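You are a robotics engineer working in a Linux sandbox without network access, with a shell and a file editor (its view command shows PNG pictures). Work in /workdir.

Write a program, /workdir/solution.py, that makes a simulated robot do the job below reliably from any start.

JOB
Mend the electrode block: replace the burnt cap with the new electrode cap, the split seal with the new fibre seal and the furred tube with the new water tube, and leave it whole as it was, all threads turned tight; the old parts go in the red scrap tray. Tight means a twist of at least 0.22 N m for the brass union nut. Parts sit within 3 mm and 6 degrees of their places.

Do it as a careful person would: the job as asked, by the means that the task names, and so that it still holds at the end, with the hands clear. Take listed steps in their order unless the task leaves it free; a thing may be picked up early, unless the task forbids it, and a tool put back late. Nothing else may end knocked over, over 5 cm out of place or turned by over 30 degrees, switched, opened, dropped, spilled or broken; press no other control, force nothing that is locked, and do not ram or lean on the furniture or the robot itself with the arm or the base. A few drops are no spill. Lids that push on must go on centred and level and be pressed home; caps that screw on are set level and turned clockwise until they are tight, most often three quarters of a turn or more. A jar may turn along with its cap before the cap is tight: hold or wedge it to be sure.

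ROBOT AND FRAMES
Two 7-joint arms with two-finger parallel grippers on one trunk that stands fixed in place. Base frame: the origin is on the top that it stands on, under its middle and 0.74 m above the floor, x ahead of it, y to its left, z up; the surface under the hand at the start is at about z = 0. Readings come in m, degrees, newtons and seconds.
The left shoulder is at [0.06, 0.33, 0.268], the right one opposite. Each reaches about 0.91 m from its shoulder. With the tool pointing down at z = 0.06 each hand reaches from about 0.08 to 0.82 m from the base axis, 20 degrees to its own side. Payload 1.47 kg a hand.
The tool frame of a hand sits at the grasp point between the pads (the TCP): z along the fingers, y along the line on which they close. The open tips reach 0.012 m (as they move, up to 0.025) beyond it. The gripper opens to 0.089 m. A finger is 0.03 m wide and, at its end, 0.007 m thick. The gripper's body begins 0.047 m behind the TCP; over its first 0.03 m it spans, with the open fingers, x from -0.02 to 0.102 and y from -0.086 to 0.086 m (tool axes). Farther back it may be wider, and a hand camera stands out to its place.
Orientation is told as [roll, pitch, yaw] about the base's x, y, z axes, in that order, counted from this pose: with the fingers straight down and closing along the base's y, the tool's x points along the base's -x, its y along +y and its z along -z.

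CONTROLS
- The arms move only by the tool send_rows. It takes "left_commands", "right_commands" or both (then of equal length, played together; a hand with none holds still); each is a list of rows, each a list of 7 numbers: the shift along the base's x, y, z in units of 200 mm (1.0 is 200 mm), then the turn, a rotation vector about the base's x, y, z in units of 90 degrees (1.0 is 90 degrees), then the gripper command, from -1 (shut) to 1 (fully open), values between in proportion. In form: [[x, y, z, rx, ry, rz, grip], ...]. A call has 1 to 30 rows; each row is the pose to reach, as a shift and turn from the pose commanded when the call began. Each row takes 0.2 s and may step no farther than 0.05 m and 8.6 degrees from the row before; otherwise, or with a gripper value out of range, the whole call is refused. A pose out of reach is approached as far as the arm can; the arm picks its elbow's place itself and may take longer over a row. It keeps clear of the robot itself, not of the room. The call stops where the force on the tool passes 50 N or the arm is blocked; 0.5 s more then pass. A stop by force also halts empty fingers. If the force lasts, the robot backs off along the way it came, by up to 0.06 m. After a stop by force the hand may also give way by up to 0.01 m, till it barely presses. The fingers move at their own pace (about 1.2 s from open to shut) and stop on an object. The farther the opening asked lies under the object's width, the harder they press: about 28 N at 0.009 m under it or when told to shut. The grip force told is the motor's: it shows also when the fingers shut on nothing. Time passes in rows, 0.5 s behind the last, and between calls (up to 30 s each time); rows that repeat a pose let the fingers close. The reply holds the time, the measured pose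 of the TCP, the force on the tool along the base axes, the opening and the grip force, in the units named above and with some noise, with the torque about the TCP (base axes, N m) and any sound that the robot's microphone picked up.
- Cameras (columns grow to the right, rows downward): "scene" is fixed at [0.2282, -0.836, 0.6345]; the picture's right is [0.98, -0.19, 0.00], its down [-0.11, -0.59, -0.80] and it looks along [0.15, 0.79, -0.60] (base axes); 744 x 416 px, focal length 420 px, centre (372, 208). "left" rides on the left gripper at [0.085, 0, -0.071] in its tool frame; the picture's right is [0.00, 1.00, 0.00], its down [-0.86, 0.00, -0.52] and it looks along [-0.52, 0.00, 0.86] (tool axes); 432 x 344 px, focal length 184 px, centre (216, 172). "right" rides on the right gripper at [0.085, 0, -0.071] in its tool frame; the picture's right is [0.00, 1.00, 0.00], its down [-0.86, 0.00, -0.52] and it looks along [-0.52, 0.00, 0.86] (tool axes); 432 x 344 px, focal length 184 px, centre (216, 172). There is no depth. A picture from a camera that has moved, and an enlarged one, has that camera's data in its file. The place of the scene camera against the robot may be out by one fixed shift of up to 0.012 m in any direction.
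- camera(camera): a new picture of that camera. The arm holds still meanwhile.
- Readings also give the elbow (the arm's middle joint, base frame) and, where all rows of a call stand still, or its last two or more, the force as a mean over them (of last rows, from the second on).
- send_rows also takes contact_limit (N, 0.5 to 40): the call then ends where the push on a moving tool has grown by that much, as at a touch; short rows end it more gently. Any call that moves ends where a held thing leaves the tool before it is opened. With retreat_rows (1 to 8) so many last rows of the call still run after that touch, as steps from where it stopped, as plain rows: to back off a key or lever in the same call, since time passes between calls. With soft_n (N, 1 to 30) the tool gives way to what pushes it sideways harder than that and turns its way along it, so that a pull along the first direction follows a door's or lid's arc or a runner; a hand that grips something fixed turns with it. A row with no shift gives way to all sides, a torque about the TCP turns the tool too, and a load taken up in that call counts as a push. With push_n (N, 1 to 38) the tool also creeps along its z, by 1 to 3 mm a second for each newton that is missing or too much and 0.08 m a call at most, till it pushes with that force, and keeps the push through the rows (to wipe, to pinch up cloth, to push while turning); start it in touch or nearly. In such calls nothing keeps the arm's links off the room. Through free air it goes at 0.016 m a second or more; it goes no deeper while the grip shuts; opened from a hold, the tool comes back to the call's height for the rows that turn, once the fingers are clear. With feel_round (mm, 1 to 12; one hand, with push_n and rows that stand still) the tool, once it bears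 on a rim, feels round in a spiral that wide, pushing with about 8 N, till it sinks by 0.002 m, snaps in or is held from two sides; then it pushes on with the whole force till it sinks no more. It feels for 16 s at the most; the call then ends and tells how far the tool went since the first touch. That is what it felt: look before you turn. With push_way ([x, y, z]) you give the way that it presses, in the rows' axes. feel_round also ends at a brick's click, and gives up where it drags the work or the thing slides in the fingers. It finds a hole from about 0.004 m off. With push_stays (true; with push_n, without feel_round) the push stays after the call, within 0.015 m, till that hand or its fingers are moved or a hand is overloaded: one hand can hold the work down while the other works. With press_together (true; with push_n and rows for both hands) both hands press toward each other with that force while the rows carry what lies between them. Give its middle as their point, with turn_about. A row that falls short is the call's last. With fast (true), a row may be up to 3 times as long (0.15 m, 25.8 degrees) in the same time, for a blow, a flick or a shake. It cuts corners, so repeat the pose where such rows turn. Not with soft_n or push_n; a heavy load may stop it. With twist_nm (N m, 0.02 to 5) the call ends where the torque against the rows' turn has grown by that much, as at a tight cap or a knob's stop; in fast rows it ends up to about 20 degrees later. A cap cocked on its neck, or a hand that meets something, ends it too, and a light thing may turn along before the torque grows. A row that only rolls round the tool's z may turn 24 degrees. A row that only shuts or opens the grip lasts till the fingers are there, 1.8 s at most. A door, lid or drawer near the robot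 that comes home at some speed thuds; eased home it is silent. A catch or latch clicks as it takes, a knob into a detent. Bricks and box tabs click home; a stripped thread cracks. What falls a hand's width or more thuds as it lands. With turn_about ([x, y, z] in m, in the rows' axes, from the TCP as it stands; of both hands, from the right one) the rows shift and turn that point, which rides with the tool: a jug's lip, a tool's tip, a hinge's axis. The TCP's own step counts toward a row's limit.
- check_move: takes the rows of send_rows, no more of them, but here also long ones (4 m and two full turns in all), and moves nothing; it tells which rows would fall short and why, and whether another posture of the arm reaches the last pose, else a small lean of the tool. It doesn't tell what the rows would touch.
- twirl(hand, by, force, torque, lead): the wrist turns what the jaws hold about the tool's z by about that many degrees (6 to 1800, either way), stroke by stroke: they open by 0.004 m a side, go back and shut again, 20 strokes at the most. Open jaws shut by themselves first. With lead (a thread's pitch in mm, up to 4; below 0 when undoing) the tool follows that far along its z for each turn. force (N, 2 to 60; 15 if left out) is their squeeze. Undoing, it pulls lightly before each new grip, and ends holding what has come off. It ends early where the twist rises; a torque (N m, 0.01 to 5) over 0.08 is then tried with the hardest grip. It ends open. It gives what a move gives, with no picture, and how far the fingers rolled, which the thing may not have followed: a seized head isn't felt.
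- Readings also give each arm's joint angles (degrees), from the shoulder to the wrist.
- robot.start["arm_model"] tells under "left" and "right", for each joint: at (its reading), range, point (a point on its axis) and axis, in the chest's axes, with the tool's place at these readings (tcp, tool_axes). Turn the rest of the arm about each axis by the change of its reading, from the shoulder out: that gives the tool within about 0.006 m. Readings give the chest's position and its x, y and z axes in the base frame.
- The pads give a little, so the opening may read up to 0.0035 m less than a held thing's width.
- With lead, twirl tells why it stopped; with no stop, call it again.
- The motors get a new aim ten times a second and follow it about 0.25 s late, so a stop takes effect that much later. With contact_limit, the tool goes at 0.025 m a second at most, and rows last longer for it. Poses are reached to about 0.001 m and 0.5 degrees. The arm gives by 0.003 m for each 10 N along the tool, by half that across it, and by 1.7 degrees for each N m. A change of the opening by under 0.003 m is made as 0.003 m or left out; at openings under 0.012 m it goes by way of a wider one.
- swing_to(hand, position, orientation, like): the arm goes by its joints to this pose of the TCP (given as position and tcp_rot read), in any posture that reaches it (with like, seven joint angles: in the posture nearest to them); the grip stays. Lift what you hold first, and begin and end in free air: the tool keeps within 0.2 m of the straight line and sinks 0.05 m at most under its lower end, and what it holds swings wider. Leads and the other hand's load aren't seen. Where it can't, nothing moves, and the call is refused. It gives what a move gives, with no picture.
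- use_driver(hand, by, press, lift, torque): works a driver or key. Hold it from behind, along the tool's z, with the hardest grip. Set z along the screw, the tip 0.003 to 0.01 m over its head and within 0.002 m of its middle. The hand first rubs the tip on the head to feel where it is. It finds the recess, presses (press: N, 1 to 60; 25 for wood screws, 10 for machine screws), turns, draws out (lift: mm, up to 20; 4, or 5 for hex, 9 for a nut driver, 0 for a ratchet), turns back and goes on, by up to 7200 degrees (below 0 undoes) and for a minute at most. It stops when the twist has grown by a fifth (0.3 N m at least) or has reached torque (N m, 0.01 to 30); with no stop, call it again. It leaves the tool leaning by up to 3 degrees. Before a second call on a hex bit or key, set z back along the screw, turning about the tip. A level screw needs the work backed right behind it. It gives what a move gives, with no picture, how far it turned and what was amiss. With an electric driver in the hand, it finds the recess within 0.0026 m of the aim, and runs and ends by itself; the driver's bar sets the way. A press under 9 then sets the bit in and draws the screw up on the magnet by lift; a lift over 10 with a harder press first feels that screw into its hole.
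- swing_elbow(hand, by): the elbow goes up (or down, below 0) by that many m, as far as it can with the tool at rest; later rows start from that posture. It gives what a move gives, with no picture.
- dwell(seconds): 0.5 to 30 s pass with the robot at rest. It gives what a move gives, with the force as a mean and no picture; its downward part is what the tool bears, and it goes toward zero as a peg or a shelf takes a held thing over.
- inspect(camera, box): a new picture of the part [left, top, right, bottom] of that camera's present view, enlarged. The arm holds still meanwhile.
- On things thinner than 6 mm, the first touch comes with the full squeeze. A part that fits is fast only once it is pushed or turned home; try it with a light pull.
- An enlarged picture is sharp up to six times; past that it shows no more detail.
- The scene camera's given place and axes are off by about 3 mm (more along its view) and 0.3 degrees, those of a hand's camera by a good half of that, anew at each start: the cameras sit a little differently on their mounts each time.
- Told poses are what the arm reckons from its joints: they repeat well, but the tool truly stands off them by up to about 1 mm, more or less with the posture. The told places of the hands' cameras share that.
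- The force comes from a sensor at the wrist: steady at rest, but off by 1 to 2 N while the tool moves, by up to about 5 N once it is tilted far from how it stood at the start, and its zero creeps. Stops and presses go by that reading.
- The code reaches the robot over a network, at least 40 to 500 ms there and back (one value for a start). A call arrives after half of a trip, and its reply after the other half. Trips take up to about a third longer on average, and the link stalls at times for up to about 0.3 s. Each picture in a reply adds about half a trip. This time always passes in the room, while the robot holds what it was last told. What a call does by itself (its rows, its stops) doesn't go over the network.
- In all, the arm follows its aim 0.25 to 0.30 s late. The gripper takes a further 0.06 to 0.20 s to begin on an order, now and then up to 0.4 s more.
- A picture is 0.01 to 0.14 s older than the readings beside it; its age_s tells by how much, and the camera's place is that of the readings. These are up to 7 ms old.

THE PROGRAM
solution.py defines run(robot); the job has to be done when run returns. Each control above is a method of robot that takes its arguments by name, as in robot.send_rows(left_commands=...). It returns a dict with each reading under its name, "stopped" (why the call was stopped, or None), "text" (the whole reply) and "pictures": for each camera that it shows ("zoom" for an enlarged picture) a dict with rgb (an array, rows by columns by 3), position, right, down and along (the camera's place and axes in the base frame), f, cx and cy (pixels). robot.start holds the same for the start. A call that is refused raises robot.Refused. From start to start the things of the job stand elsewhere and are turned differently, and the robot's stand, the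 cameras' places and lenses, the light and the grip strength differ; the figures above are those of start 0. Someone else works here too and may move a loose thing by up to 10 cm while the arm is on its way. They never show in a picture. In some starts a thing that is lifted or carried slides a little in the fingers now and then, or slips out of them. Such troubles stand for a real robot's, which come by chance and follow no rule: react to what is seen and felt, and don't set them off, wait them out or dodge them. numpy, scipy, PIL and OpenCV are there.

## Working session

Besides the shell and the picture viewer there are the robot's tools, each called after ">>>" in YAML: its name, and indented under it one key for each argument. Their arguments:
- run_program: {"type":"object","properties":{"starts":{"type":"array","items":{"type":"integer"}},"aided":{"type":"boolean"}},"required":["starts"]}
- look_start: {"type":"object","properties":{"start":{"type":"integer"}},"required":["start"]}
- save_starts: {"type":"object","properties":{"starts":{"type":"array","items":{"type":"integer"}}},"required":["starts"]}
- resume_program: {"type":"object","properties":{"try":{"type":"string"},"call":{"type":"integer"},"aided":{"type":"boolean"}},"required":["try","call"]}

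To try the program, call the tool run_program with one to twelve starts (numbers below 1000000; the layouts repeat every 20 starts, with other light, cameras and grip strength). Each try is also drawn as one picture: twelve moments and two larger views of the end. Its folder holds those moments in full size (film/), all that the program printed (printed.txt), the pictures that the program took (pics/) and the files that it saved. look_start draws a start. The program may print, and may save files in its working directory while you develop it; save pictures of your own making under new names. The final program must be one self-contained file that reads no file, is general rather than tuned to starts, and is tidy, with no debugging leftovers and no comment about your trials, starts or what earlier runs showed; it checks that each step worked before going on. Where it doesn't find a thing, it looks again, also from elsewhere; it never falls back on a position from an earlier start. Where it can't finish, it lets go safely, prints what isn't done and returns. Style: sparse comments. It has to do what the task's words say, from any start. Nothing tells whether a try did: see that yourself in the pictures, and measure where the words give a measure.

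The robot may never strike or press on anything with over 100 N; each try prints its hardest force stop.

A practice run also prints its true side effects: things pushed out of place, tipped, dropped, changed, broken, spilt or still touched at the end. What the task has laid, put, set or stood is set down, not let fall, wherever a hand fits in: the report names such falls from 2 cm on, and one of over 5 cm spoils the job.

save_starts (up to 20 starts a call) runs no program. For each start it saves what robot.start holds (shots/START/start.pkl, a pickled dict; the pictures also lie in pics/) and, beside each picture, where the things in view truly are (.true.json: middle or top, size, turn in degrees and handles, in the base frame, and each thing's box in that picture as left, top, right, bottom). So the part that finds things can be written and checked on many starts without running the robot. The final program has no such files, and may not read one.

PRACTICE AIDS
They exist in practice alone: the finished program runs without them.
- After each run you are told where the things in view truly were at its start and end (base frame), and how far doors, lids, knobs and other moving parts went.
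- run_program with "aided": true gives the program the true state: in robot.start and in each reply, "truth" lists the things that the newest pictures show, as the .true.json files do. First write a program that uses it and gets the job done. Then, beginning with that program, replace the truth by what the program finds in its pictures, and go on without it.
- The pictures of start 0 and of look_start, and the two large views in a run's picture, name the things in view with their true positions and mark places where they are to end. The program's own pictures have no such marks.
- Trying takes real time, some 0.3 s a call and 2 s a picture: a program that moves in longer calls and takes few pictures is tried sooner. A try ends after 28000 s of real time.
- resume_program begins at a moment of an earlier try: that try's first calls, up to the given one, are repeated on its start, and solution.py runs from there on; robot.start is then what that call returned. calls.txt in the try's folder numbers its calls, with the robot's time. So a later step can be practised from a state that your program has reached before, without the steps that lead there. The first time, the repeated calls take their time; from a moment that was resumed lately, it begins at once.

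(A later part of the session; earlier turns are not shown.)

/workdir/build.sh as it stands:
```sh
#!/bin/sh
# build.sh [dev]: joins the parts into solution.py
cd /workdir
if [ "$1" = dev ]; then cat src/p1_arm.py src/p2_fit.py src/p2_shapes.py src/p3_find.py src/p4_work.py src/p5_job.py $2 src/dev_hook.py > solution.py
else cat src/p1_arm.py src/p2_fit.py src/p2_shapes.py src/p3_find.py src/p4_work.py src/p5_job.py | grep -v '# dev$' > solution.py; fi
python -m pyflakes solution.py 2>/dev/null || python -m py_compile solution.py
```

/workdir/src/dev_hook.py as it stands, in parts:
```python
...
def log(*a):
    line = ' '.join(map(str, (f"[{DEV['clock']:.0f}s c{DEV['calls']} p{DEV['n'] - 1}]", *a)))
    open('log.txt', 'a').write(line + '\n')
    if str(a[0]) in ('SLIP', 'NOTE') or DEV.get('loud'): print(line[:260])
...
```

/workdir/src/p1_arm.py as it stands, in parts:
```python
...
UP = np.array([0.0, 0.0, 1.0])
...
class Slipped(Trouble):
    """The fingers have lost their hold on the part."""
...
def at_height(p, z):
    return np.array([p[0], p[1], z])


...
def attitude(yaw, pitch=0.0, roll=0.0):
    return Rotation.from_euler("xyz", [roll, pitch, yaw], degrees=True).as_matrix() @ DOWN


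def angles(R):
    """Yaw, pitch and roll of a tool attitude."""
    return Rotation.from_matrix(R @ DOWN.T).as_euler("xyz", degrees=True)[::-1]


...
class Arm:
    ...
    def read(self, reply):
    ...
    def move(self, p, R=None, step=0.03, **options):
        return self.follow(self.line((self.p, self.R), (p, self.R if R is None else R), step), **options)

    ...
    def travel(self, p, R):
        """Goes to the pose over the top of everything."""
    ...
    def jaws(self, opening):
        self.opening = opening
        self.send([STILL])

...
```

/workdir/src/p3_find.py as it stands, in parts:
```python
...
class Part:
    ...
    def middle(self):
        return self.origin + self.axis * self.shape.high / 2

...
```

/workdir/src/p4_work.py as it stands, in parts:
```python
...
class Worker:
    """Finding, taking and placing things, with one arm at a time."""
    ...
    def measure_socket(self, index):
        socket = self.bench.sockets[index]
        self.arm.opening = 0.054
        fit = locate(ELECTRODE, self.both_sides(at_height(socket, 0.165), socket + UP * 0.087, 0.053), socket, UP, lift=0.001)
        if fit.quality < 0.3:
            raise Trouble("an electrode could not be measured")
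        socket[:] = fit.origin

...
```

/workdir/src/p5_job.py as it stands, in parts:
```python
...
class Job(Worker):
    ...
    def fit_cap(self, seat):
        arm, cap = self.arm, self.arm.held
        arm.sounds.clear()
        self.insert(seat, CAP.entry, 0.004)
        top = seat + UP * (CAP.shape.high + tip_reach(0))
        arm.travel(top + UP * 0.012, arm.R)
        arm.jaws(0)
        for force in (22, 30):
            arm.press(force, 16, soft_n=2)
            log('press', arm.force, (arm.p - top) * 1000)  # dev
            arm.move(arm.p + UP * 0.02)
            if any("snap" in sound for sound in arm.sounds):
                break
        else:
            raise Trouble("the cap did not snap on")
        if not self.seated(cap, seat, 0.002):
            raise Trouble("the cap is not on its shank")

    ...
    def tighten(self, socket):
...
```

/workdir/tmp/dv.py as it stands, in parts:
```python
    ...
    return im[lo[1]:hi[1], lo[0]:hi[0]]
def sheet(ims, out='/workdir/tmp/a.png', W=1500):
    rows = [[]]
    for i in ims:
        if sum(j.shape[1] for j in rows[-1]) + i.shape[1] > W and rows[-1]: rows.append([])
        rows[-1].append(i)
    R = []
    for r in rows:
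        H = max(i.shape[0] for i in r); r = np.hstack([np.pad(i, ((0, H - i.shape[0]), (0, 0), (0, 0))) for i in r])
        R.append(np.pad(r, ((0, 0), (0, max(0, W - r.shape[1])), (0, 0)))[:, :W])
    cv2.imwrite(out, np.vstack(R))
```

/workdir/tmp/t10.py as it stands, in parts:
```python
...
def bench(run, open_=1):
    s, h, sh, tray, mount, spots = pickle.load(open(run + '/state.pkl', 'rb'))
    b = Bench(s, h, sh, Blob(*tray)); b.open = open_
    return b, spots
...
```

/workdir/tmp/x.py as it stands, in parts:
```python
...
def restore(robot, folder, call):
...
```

>>> run_program:
  starts: [47,48,49,50,51,52,53,54]

```text
start 47: the program ran to its end; ended at 638 s after 363 calls; force stops 0; side effects: none; picture: runs/042_start47/film.png
truly, at the start (base frame, m): electrode shank middle [0.4, 0.005, 0.081], turned -90.0 degrees; fibre seal middle [0.233, 0.302, 0.028], turned -107.0 degrees; electrode shank middle [0.4, -0.065, 0.081], turned -90.0 degrees; water tube middle [0.332, 0.209, 0.032], turned -107.0 degrees; electrode shank middle [0.4, -0.135, 0.081], turned -90.0 degrees; electrode shank middle [0.4, -0.205, 0.081], turned -90.0 degrees; brass union nut middle [0.4, 0.005, 0.065], turned -90.0 degrees; electrode cap middle [0.502, -0.174, 0.011], turned -145.0 degrees; brass union nut middle [0.4, -0.065, 0.065], turned -90.0 degrees; electrode cap middle [0.4, -0.065, 0.117], turned -90.0 degrees; brass union nut middle [0.4, -0.135, 0.065], turned -90.0 degrees; electrode cap middle [0.4, -0.135, 0.117], turned -90.0 degrees; brass union nut middle [0.4, -0.205, 0.065], turned -90.0 degrees; electrode cap middle [0.4, -0.205, 0.117], turned -90.0 degrees; burnt cap middle [0.4, 0.005, 0.117], turned -90.0 degrees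; scrap tray top [0.23, -0.37, 0.004], turned -89.0 degrees
truly, at the end (base frame, m): electrode shank middle [0.4, 0.005, 0.081], turned -90.0 degrees; fibre seal middle [0.4, -0.065, 0.064], turned 147.0 degrees; electrode shank middle [0.4, -0.065, 0.081], turned -93.0 degrees; electrode shank middle [0.4, -0.135, 0.081], turned -94.0 degrees; electrode shank middle [0.4, -0.205, 0.081], turned -90.0 degrees; brass union nut middle [0.4, 0.005, 0.065], turned -90.0 degrees; electrode cap middle [0.4, 0.005, 0.117], turned -176.0 degrees; brass union nut middle [0.4, -0.065, 0.065], turned 140.0 degrees; electrode cap middle [0.4, -0.065, 0.117], turned -93.0 degrees; brass union nut middle [0.4, -0.135, 0.065], turned 144.0 degrees; electrode cap middle [0.4, -0.135, 0.117], turned -94.0 degrees; brass union nut middle [0.4, -0.205, 0.065], turned -90.0 degrees; electrode cap middle [0.4, -0.205, 0.117], turned -90.0 degrees; burnt cap middle [0.25, -0.405, 0.015], turned 74.0 degrees; red scrap tray middle [0.231, -0.37, 0.018], turned -89.0 degrees
[236s c131 p32] NOTE lowered split seal True [0.02 0.39 3.99]
The block is mended.

start 48: the program ran to its end; ended at 919 s after 424 calls; force stops 0; side effects: none; picture: runs/042_start48/film.png
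truly, at the start (base frame, m): electrode shank middle [0.4, 0.155, 0.081], turned -90.0 degrees; fibre seal middle [0.329, 0.439, 0.028], turned -86.0 degrees; electrode shank middle [0.4, 0.085, 0.081], turned -90.0 degrees; water tube middle [0.455, 0.387, 0.032], turned -86.0 degrees; electrode shank middle [0.4, 0.015, 0.081], turned -90.0 degrees; electrode shank middle [0.4, -0.055, 0.081], turned -90.0 degrees; brass union nut middle [0.4, 0.155, 0.065], turned -90.0 degrees; brass union nut middle [0.4, 0.085, 0.065], turned -90.0 degrees; electrode cap middle [0.4, 0.085, 0.117], turned -90.0 degrees; brass union nut middle [0.4, 0.015, 0.065], turned -90.0 degrees; electrode cap middle [0.4, 0.015, 0.117], turned -90.0 degrees; brass union nut middle [0.4, -0.055, 0.065], turned -90.0 degrees; electrode cap middle [0.4, -0.055, 0.117], turned -90.0 degrees; burnt cap middle [0.4, 0.155, 0.117], turned -90.0 degrees; scrap tray top [0.233, -0.185, 0.004], turned -94.0 degrees; grey parts board middle [0.423, 0.415, 0.013], turned -86.0 degrees
truly, at the end (base frame, m): electrode shank middle [0.4, 0.155, 0.081], turned -90.0 degrees; electrode shank middle [0.4, 0.085, 0.081], turned -99.0 degrees; water tube middle [0.4, 0.015, 0.056], turned -128.0 degrees; electrode shank middle [0.4, 0.014, 0.081], turned -99.0 degrees; electrode shank middle [0.4, -0.055, 0.081], turned -90.0 degrees; brass union nut middle [0.4, 0.155, 0.065], turned -90.0 degrees; electrode cap middle [0.4, 0.155, 0.117], turned -178.0 degrees; brass union nut middle [0.4, 0.085, 0.065], turned -162.0 degrees; electrode cap middle [0.4, 0.085, 0.117], turned -99.0 degrees; brass union nut middle [0.4, 0.015, 0.065], turned 129.0 degrees; electrode cap middle [0.4, 0.014, 0.117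], turned -99.0 degrees; brass union nut middle [0.4, -0.055, 0.065], turned -90.0 degrees; electrode cap middle [0.4, -0.055, 0.117], turned -90.0 degrees; burnt cap middle [0.251, -0.15, 0.015], turned -132.0 degrees; split seal middle [0.248, -0.205, 0.006], turned -82.0 degrees; furred tube middle [0.212, -0.168, 0.03], turned -75.0 degrees
[394s c181 p42] SLIP nut [331.47  79.89 151.02] 0.0 15.3
Trying again: the nut slipped.
[615s c272 p55] SLIP shank [515.32 263.24 152.31] 0.0 23.0
Trying again: the shank slipped.
The block is mended.

start 49: the program ran to its end; ended at 683 s after 391 calls; force stops 0; side effects: none; picture: runs/042_start49/film.png
truly, at the start (base frame, m): electrode shank middle [0.4, 0.105, 0.081], turned -90.0 degrees; fibre seal middle [0.322, 0.337, 0.028], turned -71.0 degrees; electrode shank middle [0.4, 0.035, 0.081], turned -90.0 degrees; water tube middle [0.457, 0.319, 0.032], turned -71.0 degrees; electrode shank middle [0.4, -0.035, 0.081], turned -90.0 degrees; electrode shank middle [0.4, -0.105, 0.081], turned -90.0 degrees; brass union nut middle [0.4, 0.105, 0.065], turned -90.0 degrees; electrode cap middle [0.547, -0.096, 0.011], turned 77.0 degrees; brass union nut middle [0.4, 0.035, 0.065], turned -90.0 degrees; electrode cap middle [0.4, 0.035, 0.117], turned -90.0 degrees; brass union nut middle [0.4, -0.035, 0.065], turned -90.0 degrees; electrode cap middle [0.4, -0.035, 0.117], turned -90.0 degrees; brass union nut middle [0.4, -0.105, 0.065], turned -90.0 degrees; electrode cap middle [0.4, -0.105, 0.117], turned -90.0 degrees; burnt cap middle [0.4, 0.105, 0.117], turned -90.0 degrees; scrap tray top [0.343, -0.324, 0.004], turned -92.0 degrees
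truly, at the end (base frame, m): electrode shank middle [0.4, 0.105, 0.081], turned -90.0 degrees; fibre seal middle [0.4, 0.035, 0.064], turned 135.0 degrees; electrode shank middle [0.4, 0.034, 0.081], turned -98.0 degrees; water tube middle [0.4, -0.035, 0.056], turned -102.0 degrees; electrode shank middle [0.4, -0.035, 0.081], turned -98.0 degrees; electrode shank middle [0.4, -0.105, 0.081], turned -90.0 degrees; brass union nut middle [0.4, 0.105, 0.065], turned -90.0 degrees; electrode cap middle [0.4, 0.105, 0.117], turned 95.0 degrees; brass union nut middle [0.4, 0.035, 0.065], turned 132.0 degrees; electrode cap middle [0.4, 0.034, 0.117], turned -98.0 degrees; brass union nut middle [0.4, -0.035, 0.065], turned 135.0 degrees; electrode cap middle [0.4, -0.035, 0.117], turned -98.0 degrees; brass union nut middle [0.4, -0.105, 0.065], turned -90.0 degrees; electrode cap middle [0.4, -0.105, 0.117], turned -90.0 degrees; burnt cap middle [0.362, -0.289, 0.015], turned -134.0 degrees; split seal middle [0.358, -0.36, 0.006], turned -94.0 degrees
The block is mended.

start 50: the program ran to its end; ended at 693 s after 388 calls; force stops 0; side effects: none; picture: runs/042_start50/film.png
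truly, at the start (base frame, m): electrode shank middle [0.4, 0.155, 0.081], turned -90.0 degrees; fibre seal middle [0.303, 0.455, 0.028], turned -111.0 degrees; electrode shank middle [0.4, 0.085, 0.081], turned -90.0 degrees; water tube middle [0.396, 0.356, 0.032], turned -111.0 degrees; electrode shank middle [0.4, 0.015, 0.081], turned -90.0 degrees; electrode shank middle [0.4, -0.055, 0.081], turned -90.0 degrees; brass union nut middle [0.4, 0.155, 0.065], turned -90.0 degrees; electrode cap middle [0.261, 0.154, 0.011], turned 96.0 degrees; brass union nut middle [0.4, 0.085, 0.065], turned -90.0 degrees; electrode cap middle [0.4, 0.085, 0.117], turned -90.0 degrees; brass union nut middle [0.4, 0.015, 0.065], turned -90.0 degrees; electrode cap middle [0.4, 0.015, 0.117], turned -90.0 degrees; brass union nut middle [0.4, -0.055, 0.065], turned -90.0 degrees; electrode cap middle [0.4, -0.055, 0.117], turned -90.0 degrees; burnt cap middle [0.4, 0.155, 0.117], turned -90.0 degrees; scrap tray top [0.367, -0.228, 0.004], turned -82.0 degrees
truly, at the end (base frame, m): electrode shank middle [0.4, 0.155, 0.081], turned -90.0 degrees; fibre seal middle [0.4, 0.085, 0.064], turned 136.0 degrees; electrode shank middle [0.4, 0.085, 0.081], turned -98.0 degrees; water tube middle [0.4, 0.015, 0.056], turned -146.0 degrees; electrode shank middle [0.4, 0.015, 0.081], turned -92.0 degrees; electrode shank middle [0.4, -0.055, 0.081], turned -90.0 degrees; brass union nut middle [0.4, 0.155, 0.065], turned -90.0 degrees; electrode cap middle [0.4, 0.155, 0.117], turned 110.0 degrees; brass union nut middle [0.4, 0.085, 0.065], turned 126.0 degrees; electrode cap middle [0.4, 0.085, 0.117], turned -98.0 degrees; brass union nut middle [0.4, 0.015, 0.065], turned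 131.0 degrees; electrode cap middle [0.4, 0.015, 0.117], turned -92.0 degrees; brass union nut middle [0.4, -0.055, 0.065], turned -90.0 degrees; electrode cap middle [0.4, -0.055, 0.117], turned -90.0 degrees; burnt cap middle [0.377, -0.192, 0.015], turned -121.0 degrees; split seal middle [0.385, -0.246, 0.006], turned -76.0 degrees
The block is mended.

start 51: the program ran to its end; ended at 946 s after 439 calls; force stops 0; side effects: none; picture: runs/042_start51/film.png
truly, at the start (base frame, m): electrode shank middle [0.35, 0.055, 0.081], turned -90.0 degrees; fibre seal middle [0.303, 0.298, 0.028], turned -94.0 degrees; electrode shank middle [0.35, -0.015, 0.081], turned -90.0 degrees; water tube middle [0.42, 0.229, 0.032], turned -94.0 degrees; electrode shank middle [0.35, -0.085, 0.081], turned -90.0 degrees; electrode shank middle [0.35, -0.155, 0.081], turned -90.0 degrees; brass union nut middle [0.35, 0.055, 0.065], turned -90.0 degrees; brass union nut middle [0.35, -0.015, 0.065], turned -90.0 degrees; electrode cap middle [0.35, -0.015, 0.117], turned -90.0 degrees; brass union nut middle [0.35, -0.085, 0.065], turned -90.0 degrees; electrode cap middle [0.35, -0.085, 0.117], turned -90.0 degrees; brass union nut middle [0.35, -0.155, 0.065], turned -90.0 degrees; electrode cap middle [0.35, -0.155, 0.117], turned -90.0 degrees; burnt cap middle [0.35, 0.055, 0.117], turned -90.0 degrees; scrap tray top [0.217, -0.249, 0.004], turned -66.0 degrees; grey parts board middle [0.393, 0.261, 0.013], turned -94.0 degrees
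truly, at the end (base frame, m): electrode shank middle [0.35, 0.055, 0.081], turned -90.0 degrees; electrode shank middle [0.35, -0.015, 0.081], turned -96.0 degrees; water tube middle [0.35, -0.085, 0.056], turned -25.0 degrees; fibre seal middle [0.35, -0.085, 0.064], turned -90.0 degrees; electrode shank middle [0.35, -0.085, 0.081], turned -93.0 degrees; electrode shank middle [0.35, -0.155, 0.081], turned -90.0 degrees; brass union nut middle [0.35, 0.055, 0.065], turned -90.0 degrees; electrode cap middle [0.35, 0.055, 0.117], turned 37.0 degrees; brass union nut middle [0.35, -0.015, 0.065], turned 141.0 degrees; electrode cap middle [0.35, -0.015, 0.117], turned -96.0 degrees; brass union nut middle [0.35, -0.085, 0.065], turned 146.0 degrees; electrode cap middle [0.35, -0.085, 0.117], turned -93.0 degrees; brass union nut middle [0.35, -0.155, 0.065], turned -90.0 degrees; electrode cap middle [0.35, -0.155, 0.117], turned -90.0 degrees; burnt cap middle [0.218, -0.211, 0.015], turned 154.0 degrees; split seal middle [0.246, -0.275, 0.006], turned 142.0 degrees
[290s c134 p32] NOTE lowered split seal True [0.46 0.01 2.78]
[631s c291 p54] SLIP tube [349.04 -85.22 139.93] 0.0 20.7
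Trying again: the tube slipped.
The block is mended.

start 52: the program ran to its end; ended at 712 s after 388 calls; force stops 0; side effects: none; picture: runs/042_start52/film.png
truly, at the start (base frame, m): electrode shank middle [0.35, 0.105, 0.081], turned -90.0 degrees; fibre seal middle [0.279, 0.351, 0.028], turned -78.0 degrees; electrode shank middle [0.35, 0.035, 0.081], turned -90.0 degrees; water tube middle [0.41, 0.316, 0.032], turned -78.0 degrees; electrode shank middle [0.35, -0.035, 0.081], turned -90.0 degrees; electrode shank middle [0.35, -0.105, 0.081], turned -90.0 degrees; brass union nut middle [0.35, 0.105, 0.065], turned -90.0 degrees; electrode cap middle [0.117, 0.207, 0.011], turned 13.0 degrees; brass union nut middle [0.35, 0.035, 0.065], turned -90.0 degrees; electrode cap middle [0.35, 0.035, 0.117], turned -90.0 degrees; brass union nut middle [0.35, -0.035, 0.065], turned -90.0 degrees; electrode cap middle [0.35, -0.035, 0.117], turned -90.0 degrees; brass union nut middle [0.35, -0.105, 0.065], turned -90.0 degrees; electrode cap middle [0.35, -0.105, 0.117], turned -90.0 degrees; burnt cap middle [0.35, 0.105, 0.117], turned -90.0 degrees; scrap tray top [0.289, -0.349, 0.004], turned -58.0 degrees
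truly, at the end (base frame, m): electrode shank middle [0.35, 0.105, 0.081], turned -90.0 degrees; fibre seal middle [0.35, 0.034, 0.064], turned 135.0 degrees; electrode shank middle [0.35, 0.034, 0.081], turned -97.0 degrees; water tube middle [0.35, -0.035, 0.056], turned -116.0 degrees; electrode shank middle [0.35, -0.035, 0.081], turned -98.0 degrees; electrode shank middle [0.35, -0.105, 0.081], turned -90.0 degrees; brass union nut middle [0.35, 0.105, 0.065], turned -90.0 degrees; electrode cap middle [0.35, 0.105, 0.117], turned -51.0 degrees; brass union nut middle [0.35, 0.035, 0.065], turned 133.0 degrees; electrode cap middle [0.35, 0.034, 0.117], turned -97.0 degrees; brass union nut middle [0.35, -0.035, 0.065], turned 143.0 degrees; electrode cap middle [0.35, -0.035, 0.117], turned -98.0 degrees; brass union nut middle [0.35, -0.105, 0.065], turned -90.0 degrees; electrode cap middle [0.35, -0.105, 0.117], turned -90.0 degrees; burnt cap middle [0.32, -0.371, 0.015], turned 170.0 degrees; split seal middle [0.291, -0.324, 0.006], turned -157.0 degrees
The block is mended.

start 53: the program ran to its end; ended at 760 s after 382 calls; force stops 0; side effects: none; picture: runs/042_start53/film.png
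truly, at the start (base frame, m): electrode shank middle [0.4, 0.005, 0.081], turned -90.0 degrees; fibre seal middle [0.279, 0.287, 0.028], turned -90.0 degrees; electrode shank middle [0.4, -0.065, 0.081], turned -90.0 degrees; water tube middle [0.401, 0.228, 0.032], turned -90.0 degrees; electrode shank middle [0.4, -0.135, 0.081], turned -90.0 degrees; electrode shank middle [0.4, -0.205, 0.081], turned -90.0 degrees; brass union nut middle [0.4, 0.005, 0.065], turned -90.0 degrees; electrode cap middle [0.537, 0.002, 0.011], turned 177.0 degrees; brass union nut middle [0.4, -0.065, 0.065], turned -90.0 degrees; electrode cap middle [0.4, -0.065, 0.117], turned -90.0 degrees; brass union nut middle [0.4, -0.135, 0.065], turned -90.0 degrees; electrode cap middle [0.4, -0.135, 0.117], turned -90.0 degrees; brass union nut middle [0.4, -0.205, 0.065], turned -90.0 degrees; electrode cap middle [0.4, -0.205, 0.117], turned -90.0 degrees; burnt cap middle [0.4, 0.005, 0.117], turned -90.0 degrees; scrap tray top [0.299, -0.401, 0.004], turned -119.0 degrees
truly, at the end (base frame, m): electrode shank middle [0.4, 0.005, 0.081], turned -90.0 degrees; fibre seal middle [0.4, -0.065, 0.064], turned 145.0 degrees; electrode shank middle [0.4, -0.065, 0.081], turned -97.0 degrees; water tube middle [0.4, -0.136, 0.056], turned -107.0 degrees; electrode shank middle [0.4, -0.135, 0.081], turned -93.0 degrees; electrode shank middle [0.4, -0.205, 0.081], turned -90.0 degrees; brass union nut middle [0.4, 0.005, 0.065], turned -90.0 degrees; electrode cap middle [0.4, 0.005, 0.118], turned -177.0 degrees; brass union nut middle [0.4, -0.065, 0.065], turned 142.0 degrees; electrode cap middle [0.4, -0.065, 0.117], turned -97.0 degrees; brass union nut middle [0.4, -0.135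, 0.065], turned 140.0 degrees; electrode cap middle [0.4, -0.135, 0.117], turned -93.0 degrees; brass union nut middle [0.4, -0.205, 0.065], turned -90.0 degrees; electrode cap middle [0.4, -0.205, 0.117], turned -90.0 degrees; burnt cap middle [0.329, -0.378, 0.015], turned -145.0 degrees; split seal middle [0.302, -0.427, 0.006], turned -112.0 degrees
The block is mended.

start 54: the program ran to its end; ended at 798 s after 399 calls; force stops 0; side effects: none; picture: runs/042_start54/film.png
truly, at the start (base frame, m): electrode shank middle [0.4, 0.155, 0.081], turned -90.0 degrees; fibre seal middle [0.201, 0.335, 0.028], turned -64.0 degrees; electrode shank middle [0.4, 0.085, 0.081], turned -90.0 degrees; water tube middle [0.337, 0.336, 0.032], turned -64.0 degrees; electrode shank middle [0.4, 0.015, 0.081], turned -90.0 degrees; electrode shank middle [0.4, -0.055, 0.081], turned -90.0 degrees; brass union nut middle [0.4, 0.155, 0.065], turned -90.0 degrees; electrode cap middle [0.225, 0.098, 0.011], turned -35.0 degrees; brass union nut middle [0.4, 0.085, 0.065], turned -90.0 degrees; electrode cap middle [0.4, 0.085, 0.117], turned -90.0 degrees; brass union nut middle [0.4, 0.015, 0.065], turned -90.0 degrees; electrode cap middle [0.4, 0.015, 0.117], turned -90.0 degrees; brass union nut middle [0.4, -0.055, 0.065], turned -90.0 degrees; electrode cap middle [0.4, -0.055, 0.117], turned -90.0 degrees; burnt cap middle [0.4, 0.155, 0.117], turned -90.0 degrees; scrap tray top [0.256, -0.241, 0.004], turned -95.0 degrees
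truly, at the end (base frame, m): electrode shank middle [0.4, 0.155, 0.081], turned -90.0 degrees; fibre seal middle [0.401, 0.085, 0.064], turned 152.0 degrees; electrode shank middle [0.4, 0.085, 0.081], turned -99.0 degrees; water tube middle [0.4, 0.015, 0.056], turned -77.0 degrees; electrode shank middle [0.4, 0.015, 0.081], turned -96.0 degrees; electrode shank middle [0.4, -0.055, 0.081], turned -90.0 degrees; brass union nut middle [0.4, 0.155, 0.065], turned -90.0 degrees; electrode cap middle [0.4, 0.155, 0.117], turned -8.0 degrees; brass union nut middle [0.4, 0.085, 0.065], turned 131.0 degrees; electrode cap middle [0.4, 0.085, 0.117], turned -99.0 degrees; brass union nut middle [0.4, 0.015, 0.065], turned 131.0 degrees; electrode cap middle [0.4, 0.015, 0.117], turned -96.0 degrees; brass union nut middle [0.4, -0.055, 0.065], turned -90.0 degrees; electrode cap middle [0.4, -0.055, 0.117], turned -90.0 degrees; burnt cap middle [0.276, -0.209, 0.015], turned -130.0 degrees; split seal middle [0.271, -0.263, 0.006], turned -83.0 degrees
The block is mended.
```

```bash
cd /workdir && cat > tmp/ends.py <<'EOF'
import sys,glob,cv2,numpy as np
ims=[]
for d in sys.argv[1:]:
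    f=sorted(glob.glob(d+'/film/*.png'))[-1]; im=cv2.imread(f); h=cv2.cvtColor(im,cv2.COLOR_BGR2HSV)
    m=(((h[...,0]<4)|(h[...,0]>176))&(h[...,1]>150)&(h[...,2]>70)).astype(np.uint8)
    n,l,st,c=cv2.connectedComponentsWithStats(cv2.morphologyEx(m,cv2.MORPH_OPEN,np.ones((3,3))))
    k=1+np.argmax(st[1:,4]) if n>1 else 0; x,y=c[k].astype(int); r=im.shape[1]//13
    im=np.pad(im,((r,r),(r,r),(0,0)))[y:y+2*r,x:x+2*r]; im=cv2.resize(im,(210,210),interpolation=cv2.INTER_CUBIC)
    cv2.putText(im,d.split('start')[1],(3,14),0,0.5,(0,255,0),1); ims.append(im)
while len(ims)%7: ims.append(ims[0]*0)
cv2.imwrite('tmp/a.png',np.vstack([np.hstack(ims[k:k+7]) for k in range(0,len(ims),7)]))
EOF
python tmp/ends.py runs/040_* runs/042_*; grep -h "press\|snap\|insert new cap" runs/042_start53/log.txt | cut -c1-150;  grep -A3 "press" runs/042_start53/log.txt | grep locate; for d in runs/042_*; do echo "$(basename $d) $(grep ' press ' $d/log.txt | sed 's/.*press//' | tr -s ' '| tr '\n' ' ') $(grep twists $d/log.txt | sed 's/.*twists//' | python -c "
import sys
for l in sys.stdin:
    v=l.strip(' []\n').split(); print(len(v), ' '.join(v[-3:]), end=' | ')
")"; done
```

```text
[147s c75 p25] insert new cap None [0.43 0.12 1.29]
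[148s c76 p25] send_rows ['heard: snap']
[155s c79 p25] press [-1.2  1.  21.2] [-1.27 -0.02  0.13]
[158s c82 p26] locate [399.41   5.23 106.51] off [0.34 0.21 0.14] q 0.75
[160s c84 p27] locate [460.89 167.98  18.15] off [ 2.25 -3.29  0.15] q 0.95
042_start47  [-1.3 0.9 22.6] [ 0.57 -0.73 -0.8 ]  14 0.36 0.37 0.44 | 7 0.24 0.39 0.42 | 
042_start48  [-0.6 0.9 22.4] [-0.49 -0.16 2.95]  9 0.25 0.41 0.41 | 25 0.22 0.31 0.46 | 
042_start49  [-2.6 1.1 23.4] [ 0.58 0.55 -0.39]  9 0.04 0.03 0.03 | 16 0.29 0.34 0.48 | 9 0.02 0.03 0.02 | 8 0.42 0.34 0.26 | 
042_start50  [-0.9 0.3 21.6] [-0.15 0.4 0.76]  18 0.29 0.42 0.35 | 14 0.34 0.37 0.39 | 
042_start51  [-1.5 0.3 22.4] [-0.8 0.92 -0.52]  7 0.34 0.35 0.35 | 8 0.27 0.37 0.42 | 
042_start52  [-1.9 0.6 22.2] [-0.45 -0.09 2.42]  10 0.32 0.37 0.37 | 15 0.3 0.36 0.43 | 
042_start53  [-1.2 1. 21.2] [-1.27 -0.02 0.13]  9 0.31 0.34 0.39 | 20 0.27 0.39 0.46 | 
042_start54  [-1.4 0.6 22. ] [-0.13 0.09 0.84]  17 0.26 0.44 0.37 | 9 -0.01 -0.04 0.01 | 9 -0.03 -0.04 0.03 | 7 0.32 0.37 0.42 | 
```

View /workdir/tmp/a.png

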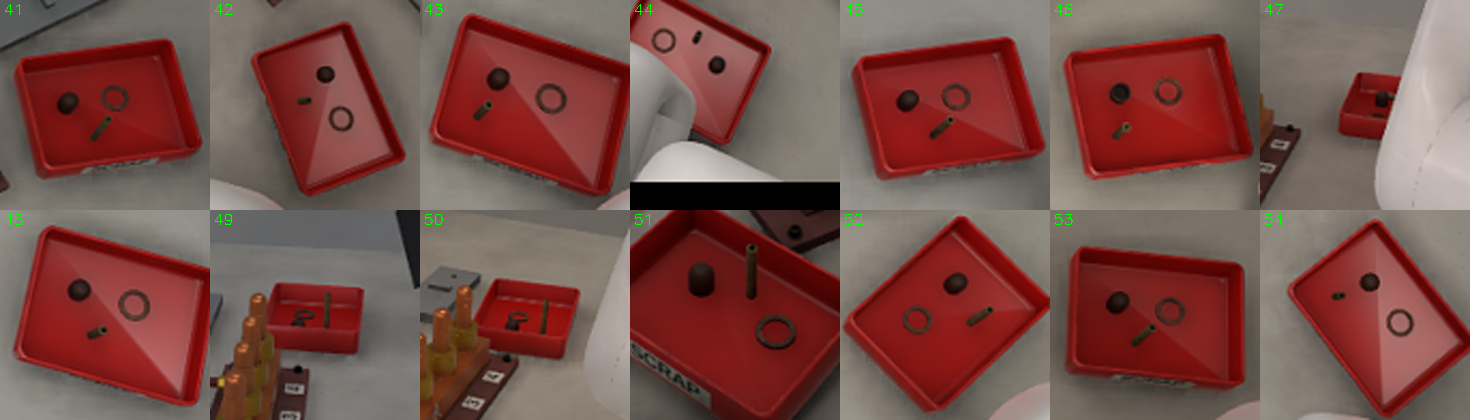

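```bash
cd /workdir && grep -n "furred" runs/042_start47/log.txt | cut -c1-120 | tail -2; grep -A1 "lower furred" runs/042_start47/log.txt | cut -c1-120; grep "press\|colour new cap" runs/042_start52/log.txt | cut -c1-100; cat > tmp/e9.py <<'EOF'

def run(robot):
    job = restore(robot, '042_start52', 78); arm = job.arm = job.left
    for index in (3, 0):
        arm.move(arm.p + UP * 0.02)
        job.measure_socket(index); socket = job.bench.sockets[index]
        arm.move(at_height(socket, 0.12))
        job.tighten(socket)
        arm.move(at_height(socket, 0.16))
    print(open('log.txt').read())
EOF
cat tmp/rs.py tmp/e9.py > tmp/x.py && ./build.sh dev tmp/x.py;  awk '$1>=74 && $1<=82' runs/042_start52/moves.txt | cut -c1-140
```

```text
103:[475s c265 p51] grip furred tube 0.0081 27.7 [0. 0. 1.] [-35.35   0.     0.  ]
104:[491s c271 p52] lower furred tube True [-0.23 -0.62  0.97]
[491s c271 p52] lower furred tube True [-0.23 -0.62  0.97]
[491s c272 p53] red 1.0 [ 209.69 -415.78    4.  ]
[110s c63 p21]    colour new cap 0.96
[136s c80 p22] press [-1.9  0.6 22.2] [-0.45 -0.09  2.42]
[139s c83 p23]    colour new cap 1.0
74 124.6 l send<follow<move<settle (1, ([ -1.07,  -0.53, -14.65])) {} -> [342.2 100.9 146.8] [  0.3 -18.3  22.1] F [-0.6 -0.1  0.4] w 0.0196
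75 126.1 l send<follow<move<feel (6, ([  0.,   0., -16.])) {'contact_limit': 2.5} -> [342.8 101.3 141.8] [  0.3 -18.3  22.1] F [-0.3  0.3  0
76 128.3 l send<press<insert<fit_cap (8, ([0., 0., 0.])) {'push_n': 8, 'push_way': [0, 0, -1], 'soft_n': 1} -> [342.8 102.  135.8] [  0.2 -1
77 130.0 l send<jaws<let_go<insert (1, ([0., 0., 0.])) {} -> [342.7 102.1 135.9] [  0.3 -18.6  22.1] F [-0.5 -0.1  0.6] w 0.0316 0.0 j [ 55 
78 131.1 l send<follow<move<travel (2, ([ 7.55,  2.19, 28.38])) {} -> [349.6 105.3 162.1] [  0.2 -18.6  22.1] F [-0.3 -0.3  0.7] w 0.0316 0.
79 132.5 l send<jaws<fit_cap<<lambda> (1, ([0., 0., 0.])) {} -> [349.6 105.3 161.9] [  0.2 -18.6  22.1] F [-0.5 -0.3  0.6] w 0.0 22.2 j [ 55
80 136.4 l send<press<fit_cap<<lambda> (16, ([0., 0., 0.])) {'push_n': 22, 'push_way': [0, 0, -1], 'soft_n': 2} -> [349.8 104.2 154.7] [  0.
81 137.3 l send<follow<move<fit_cap (1, ([ 0.,  0., 20.])) {} -> [346.8 108.5 162.6] [  0.8 -18.5  21.9] F [-0.4 -0.1  0.3] w 0.0 22.9 j [ 5
82 139.1 l send<follow<travel<hover (5, ([ 3.45, -4.21, 30.28])) {} -> [350.8 104.  193.2] [ 0.   0.2 22.1] F [-0.3  0.   0.4] w 0.036 0.1 j
```

>>> resume_program:
  try: "042_start52"
  call: 82
  aided: true

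```text
start 52: the program ran to its end; ended at 207 s after 59 calls; force stops 0; side effects: none; picture: runs/043_start52/film.png
truly, at the start (base frame, m): electrode shank middle [0.35, 0.105, 0.081], turned -90.0 degrees; fibre seal middle [0.279, 0.351, 0.028], turned -78.0 degrees; electrode shank middle [0.35, 0.035, 0.081], turned -90.0 degrees; water tube middle [0.41, 0.316, 0.032], turned -78.0 degrees; electrode shank middle [0.35, -0.035, 0.081], turned -90.0 degrees; electrode shank middle [0.35, -0.105, 0.081], turned -90.0 degrees; brass union nut middle [0.35, 0.105, 0.065], turned -90.0 degrees; electrode cap middle [0.117, 0.207, 0.011], turned 13.0 degrees; brass union nut middle [0.35, 0.035, 0.065], turned -90.0 degrees; electrode cap middle [0.35, 0.035, 0.117], turned -90.0 degrees; brass union nut middle [0.35, -0.035, 0.065], turned -90.0 degrees; electrode cap middle [0.35, -0.035, 0.117], turned -90.0 degrees; brass union nut middle [0.35, -0.105, 0.065], turned -90.0 degrees; electrode cap middle [0.35, -0.105, 0.117], turned -90.0 degrees; burnt cap middle [0.35, 0.105, 0.117], turned -90.0 degrees; scrap tray top [0.289, -0.349, 0.004], turned -58.0 degrees
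truly, at the end (base frame, m): electrode shank middle [0.35, 0.105, 0.081], turned -90.0 degrees; fibre seal middle [0.279, 0.351, 0.028], turned -78.0 degrees; electrode shank middle [0.35, 0.035, 0.081], turned -90.0 degrees; water tube middle [0.41, 0.316, 0.032], turned -78.0 degrees; electrode shank middle [0.35, -0.035, 0.081], turned -90.0 degrees; electrode shank middle [0.35, -0.105, 0.081], turned -90.0 degrees; brass union nut middle [0.35, 0.105, 0.065], turned -97.0 degrees; electrode cap middle [0.35, 0.105, 0.117], turned -51.0 degrees; brass union nut middle [0.35, 0.035, 0.065], turned -90.0 degrees; electrode cap middle [0.35, 0.035, 0.117], turned -90.0 degrees; brass union nut middle [0.35, -0.035, 0.065], turned -90.0 degrees; electrode cap middle [0.35, -0.035, 0.117], turned -90.0 degrees; brass union nut middle [0.35, -0.105, 0.065], turned -97.0 degrees; electrode cap middle [0.35, -0.105, 0.117], turned -90.0 degrees; burnt cap middle [0.32, -0.371, 0.015], turned 170.0 degrees; scrap tray top [0.289, -0.349, 0.004], turned -58.0 degrees
[145s c5 p1] locate [ 349.91 -105.37    0.44] off [2.37 2.05 0.44] q 0.53
[160s c16 p1] screw 0 True 132.0 [-0.1  2.2  1.4] [ 0.06  0.07 -0.04] 0.0376 12.6
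[171s c28 p1] twists [0.   0.   0.   0.04 0.04 0.07 0.09 0.17 0.2  0.2  0.25 0.28 0.34 0.44]
[179s c35 p3] locate [350.19 104.97   0.06] off [0.65 2.4  0.06] q 0.57
[195s c47 p3] screw 0 True 151.1 [-0.3  0.3  0.4] [-0.06  0.04 -0.01] 0.0376 13.2
[204s c57 p3] twists [0.   0.   0.   0.01 0.01 0.13 0.17 0.21 0.26 0.19 0.39 0.44]
```

```bash
cd /workdir && python - <<'EOF'
p='src/p5_job.py'; s=open(p).read()
s=s.replace("arm.travel(top + UP * 0.012, arm.R)","arm.travel(top + UP * 0.012, attitude(angles(arm.R)[0]))")
open(p,'w').write(s)
EOF
cat > tmp/e10.py <<'EOF'

# own drops: opens the fingers at a random row of some carries
_follow = Arm.follow
DROPS = dict(rng=None, seen=set(), count=0)
def follow(self, poses, **options):
    part = self.held
    if DROPS['rng'] is None: DROPS['rng'] = np.random.default_rng(int(self.first_view.rgb.sum()) + SEED)
    rng, job = DROPS['rng'], DROPS['job']
    key = part and (part.name, job.unfinished, DROPS['leg'])
    if part and len(poses) > 7 and not options and key not in DROPS['seen']:
        DROPS['seen'].add(key)
        if rng.random() < CHANCE.get(part.name, 0.5):
            k = int(rng.integers(2, len(poses) - 1))
            _follow(self, poses[:k - 1])
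            self.held, self.opening = None, part.width + 0.012
            _follow(self, poses[k - 1:k + 1])
            self.jaws(0)
            raise Slipped(f"own drop of the {part.name}")
    return _follow(self, poses, **options)
Arm.follow = follow
_transfer = Worker.transfer
def transfer(self, part, arm, deliver):
    DROPS['leg'] = DROPS.get('leg', 0) + 1
    _transfer(self, part, arm, deliver)
Worker.transfer = transfer
_init = Job.__init__
def init(self, robot): DROPS['job'] = self; _init(self, robot)
Job.__init__ = init
_grip = Worker.grip
def grip(self, part, R):
    if part.axis[2] < 0.8: log('NOTE', 'take', part.name, (part.middle() * 1000).round(), part.axis, angles(R).round())
    _grip(self, part, R)
Worker.grip = grip
CHANCE = {'nut': 0.3, 'shank': 0.3, 'tube': 0.7, 'seal': 0.7, 'new cap': 0.7}
SEED = 1
EOF
./build.sh dev tmp/e10.py
```

```text
(no output)
```

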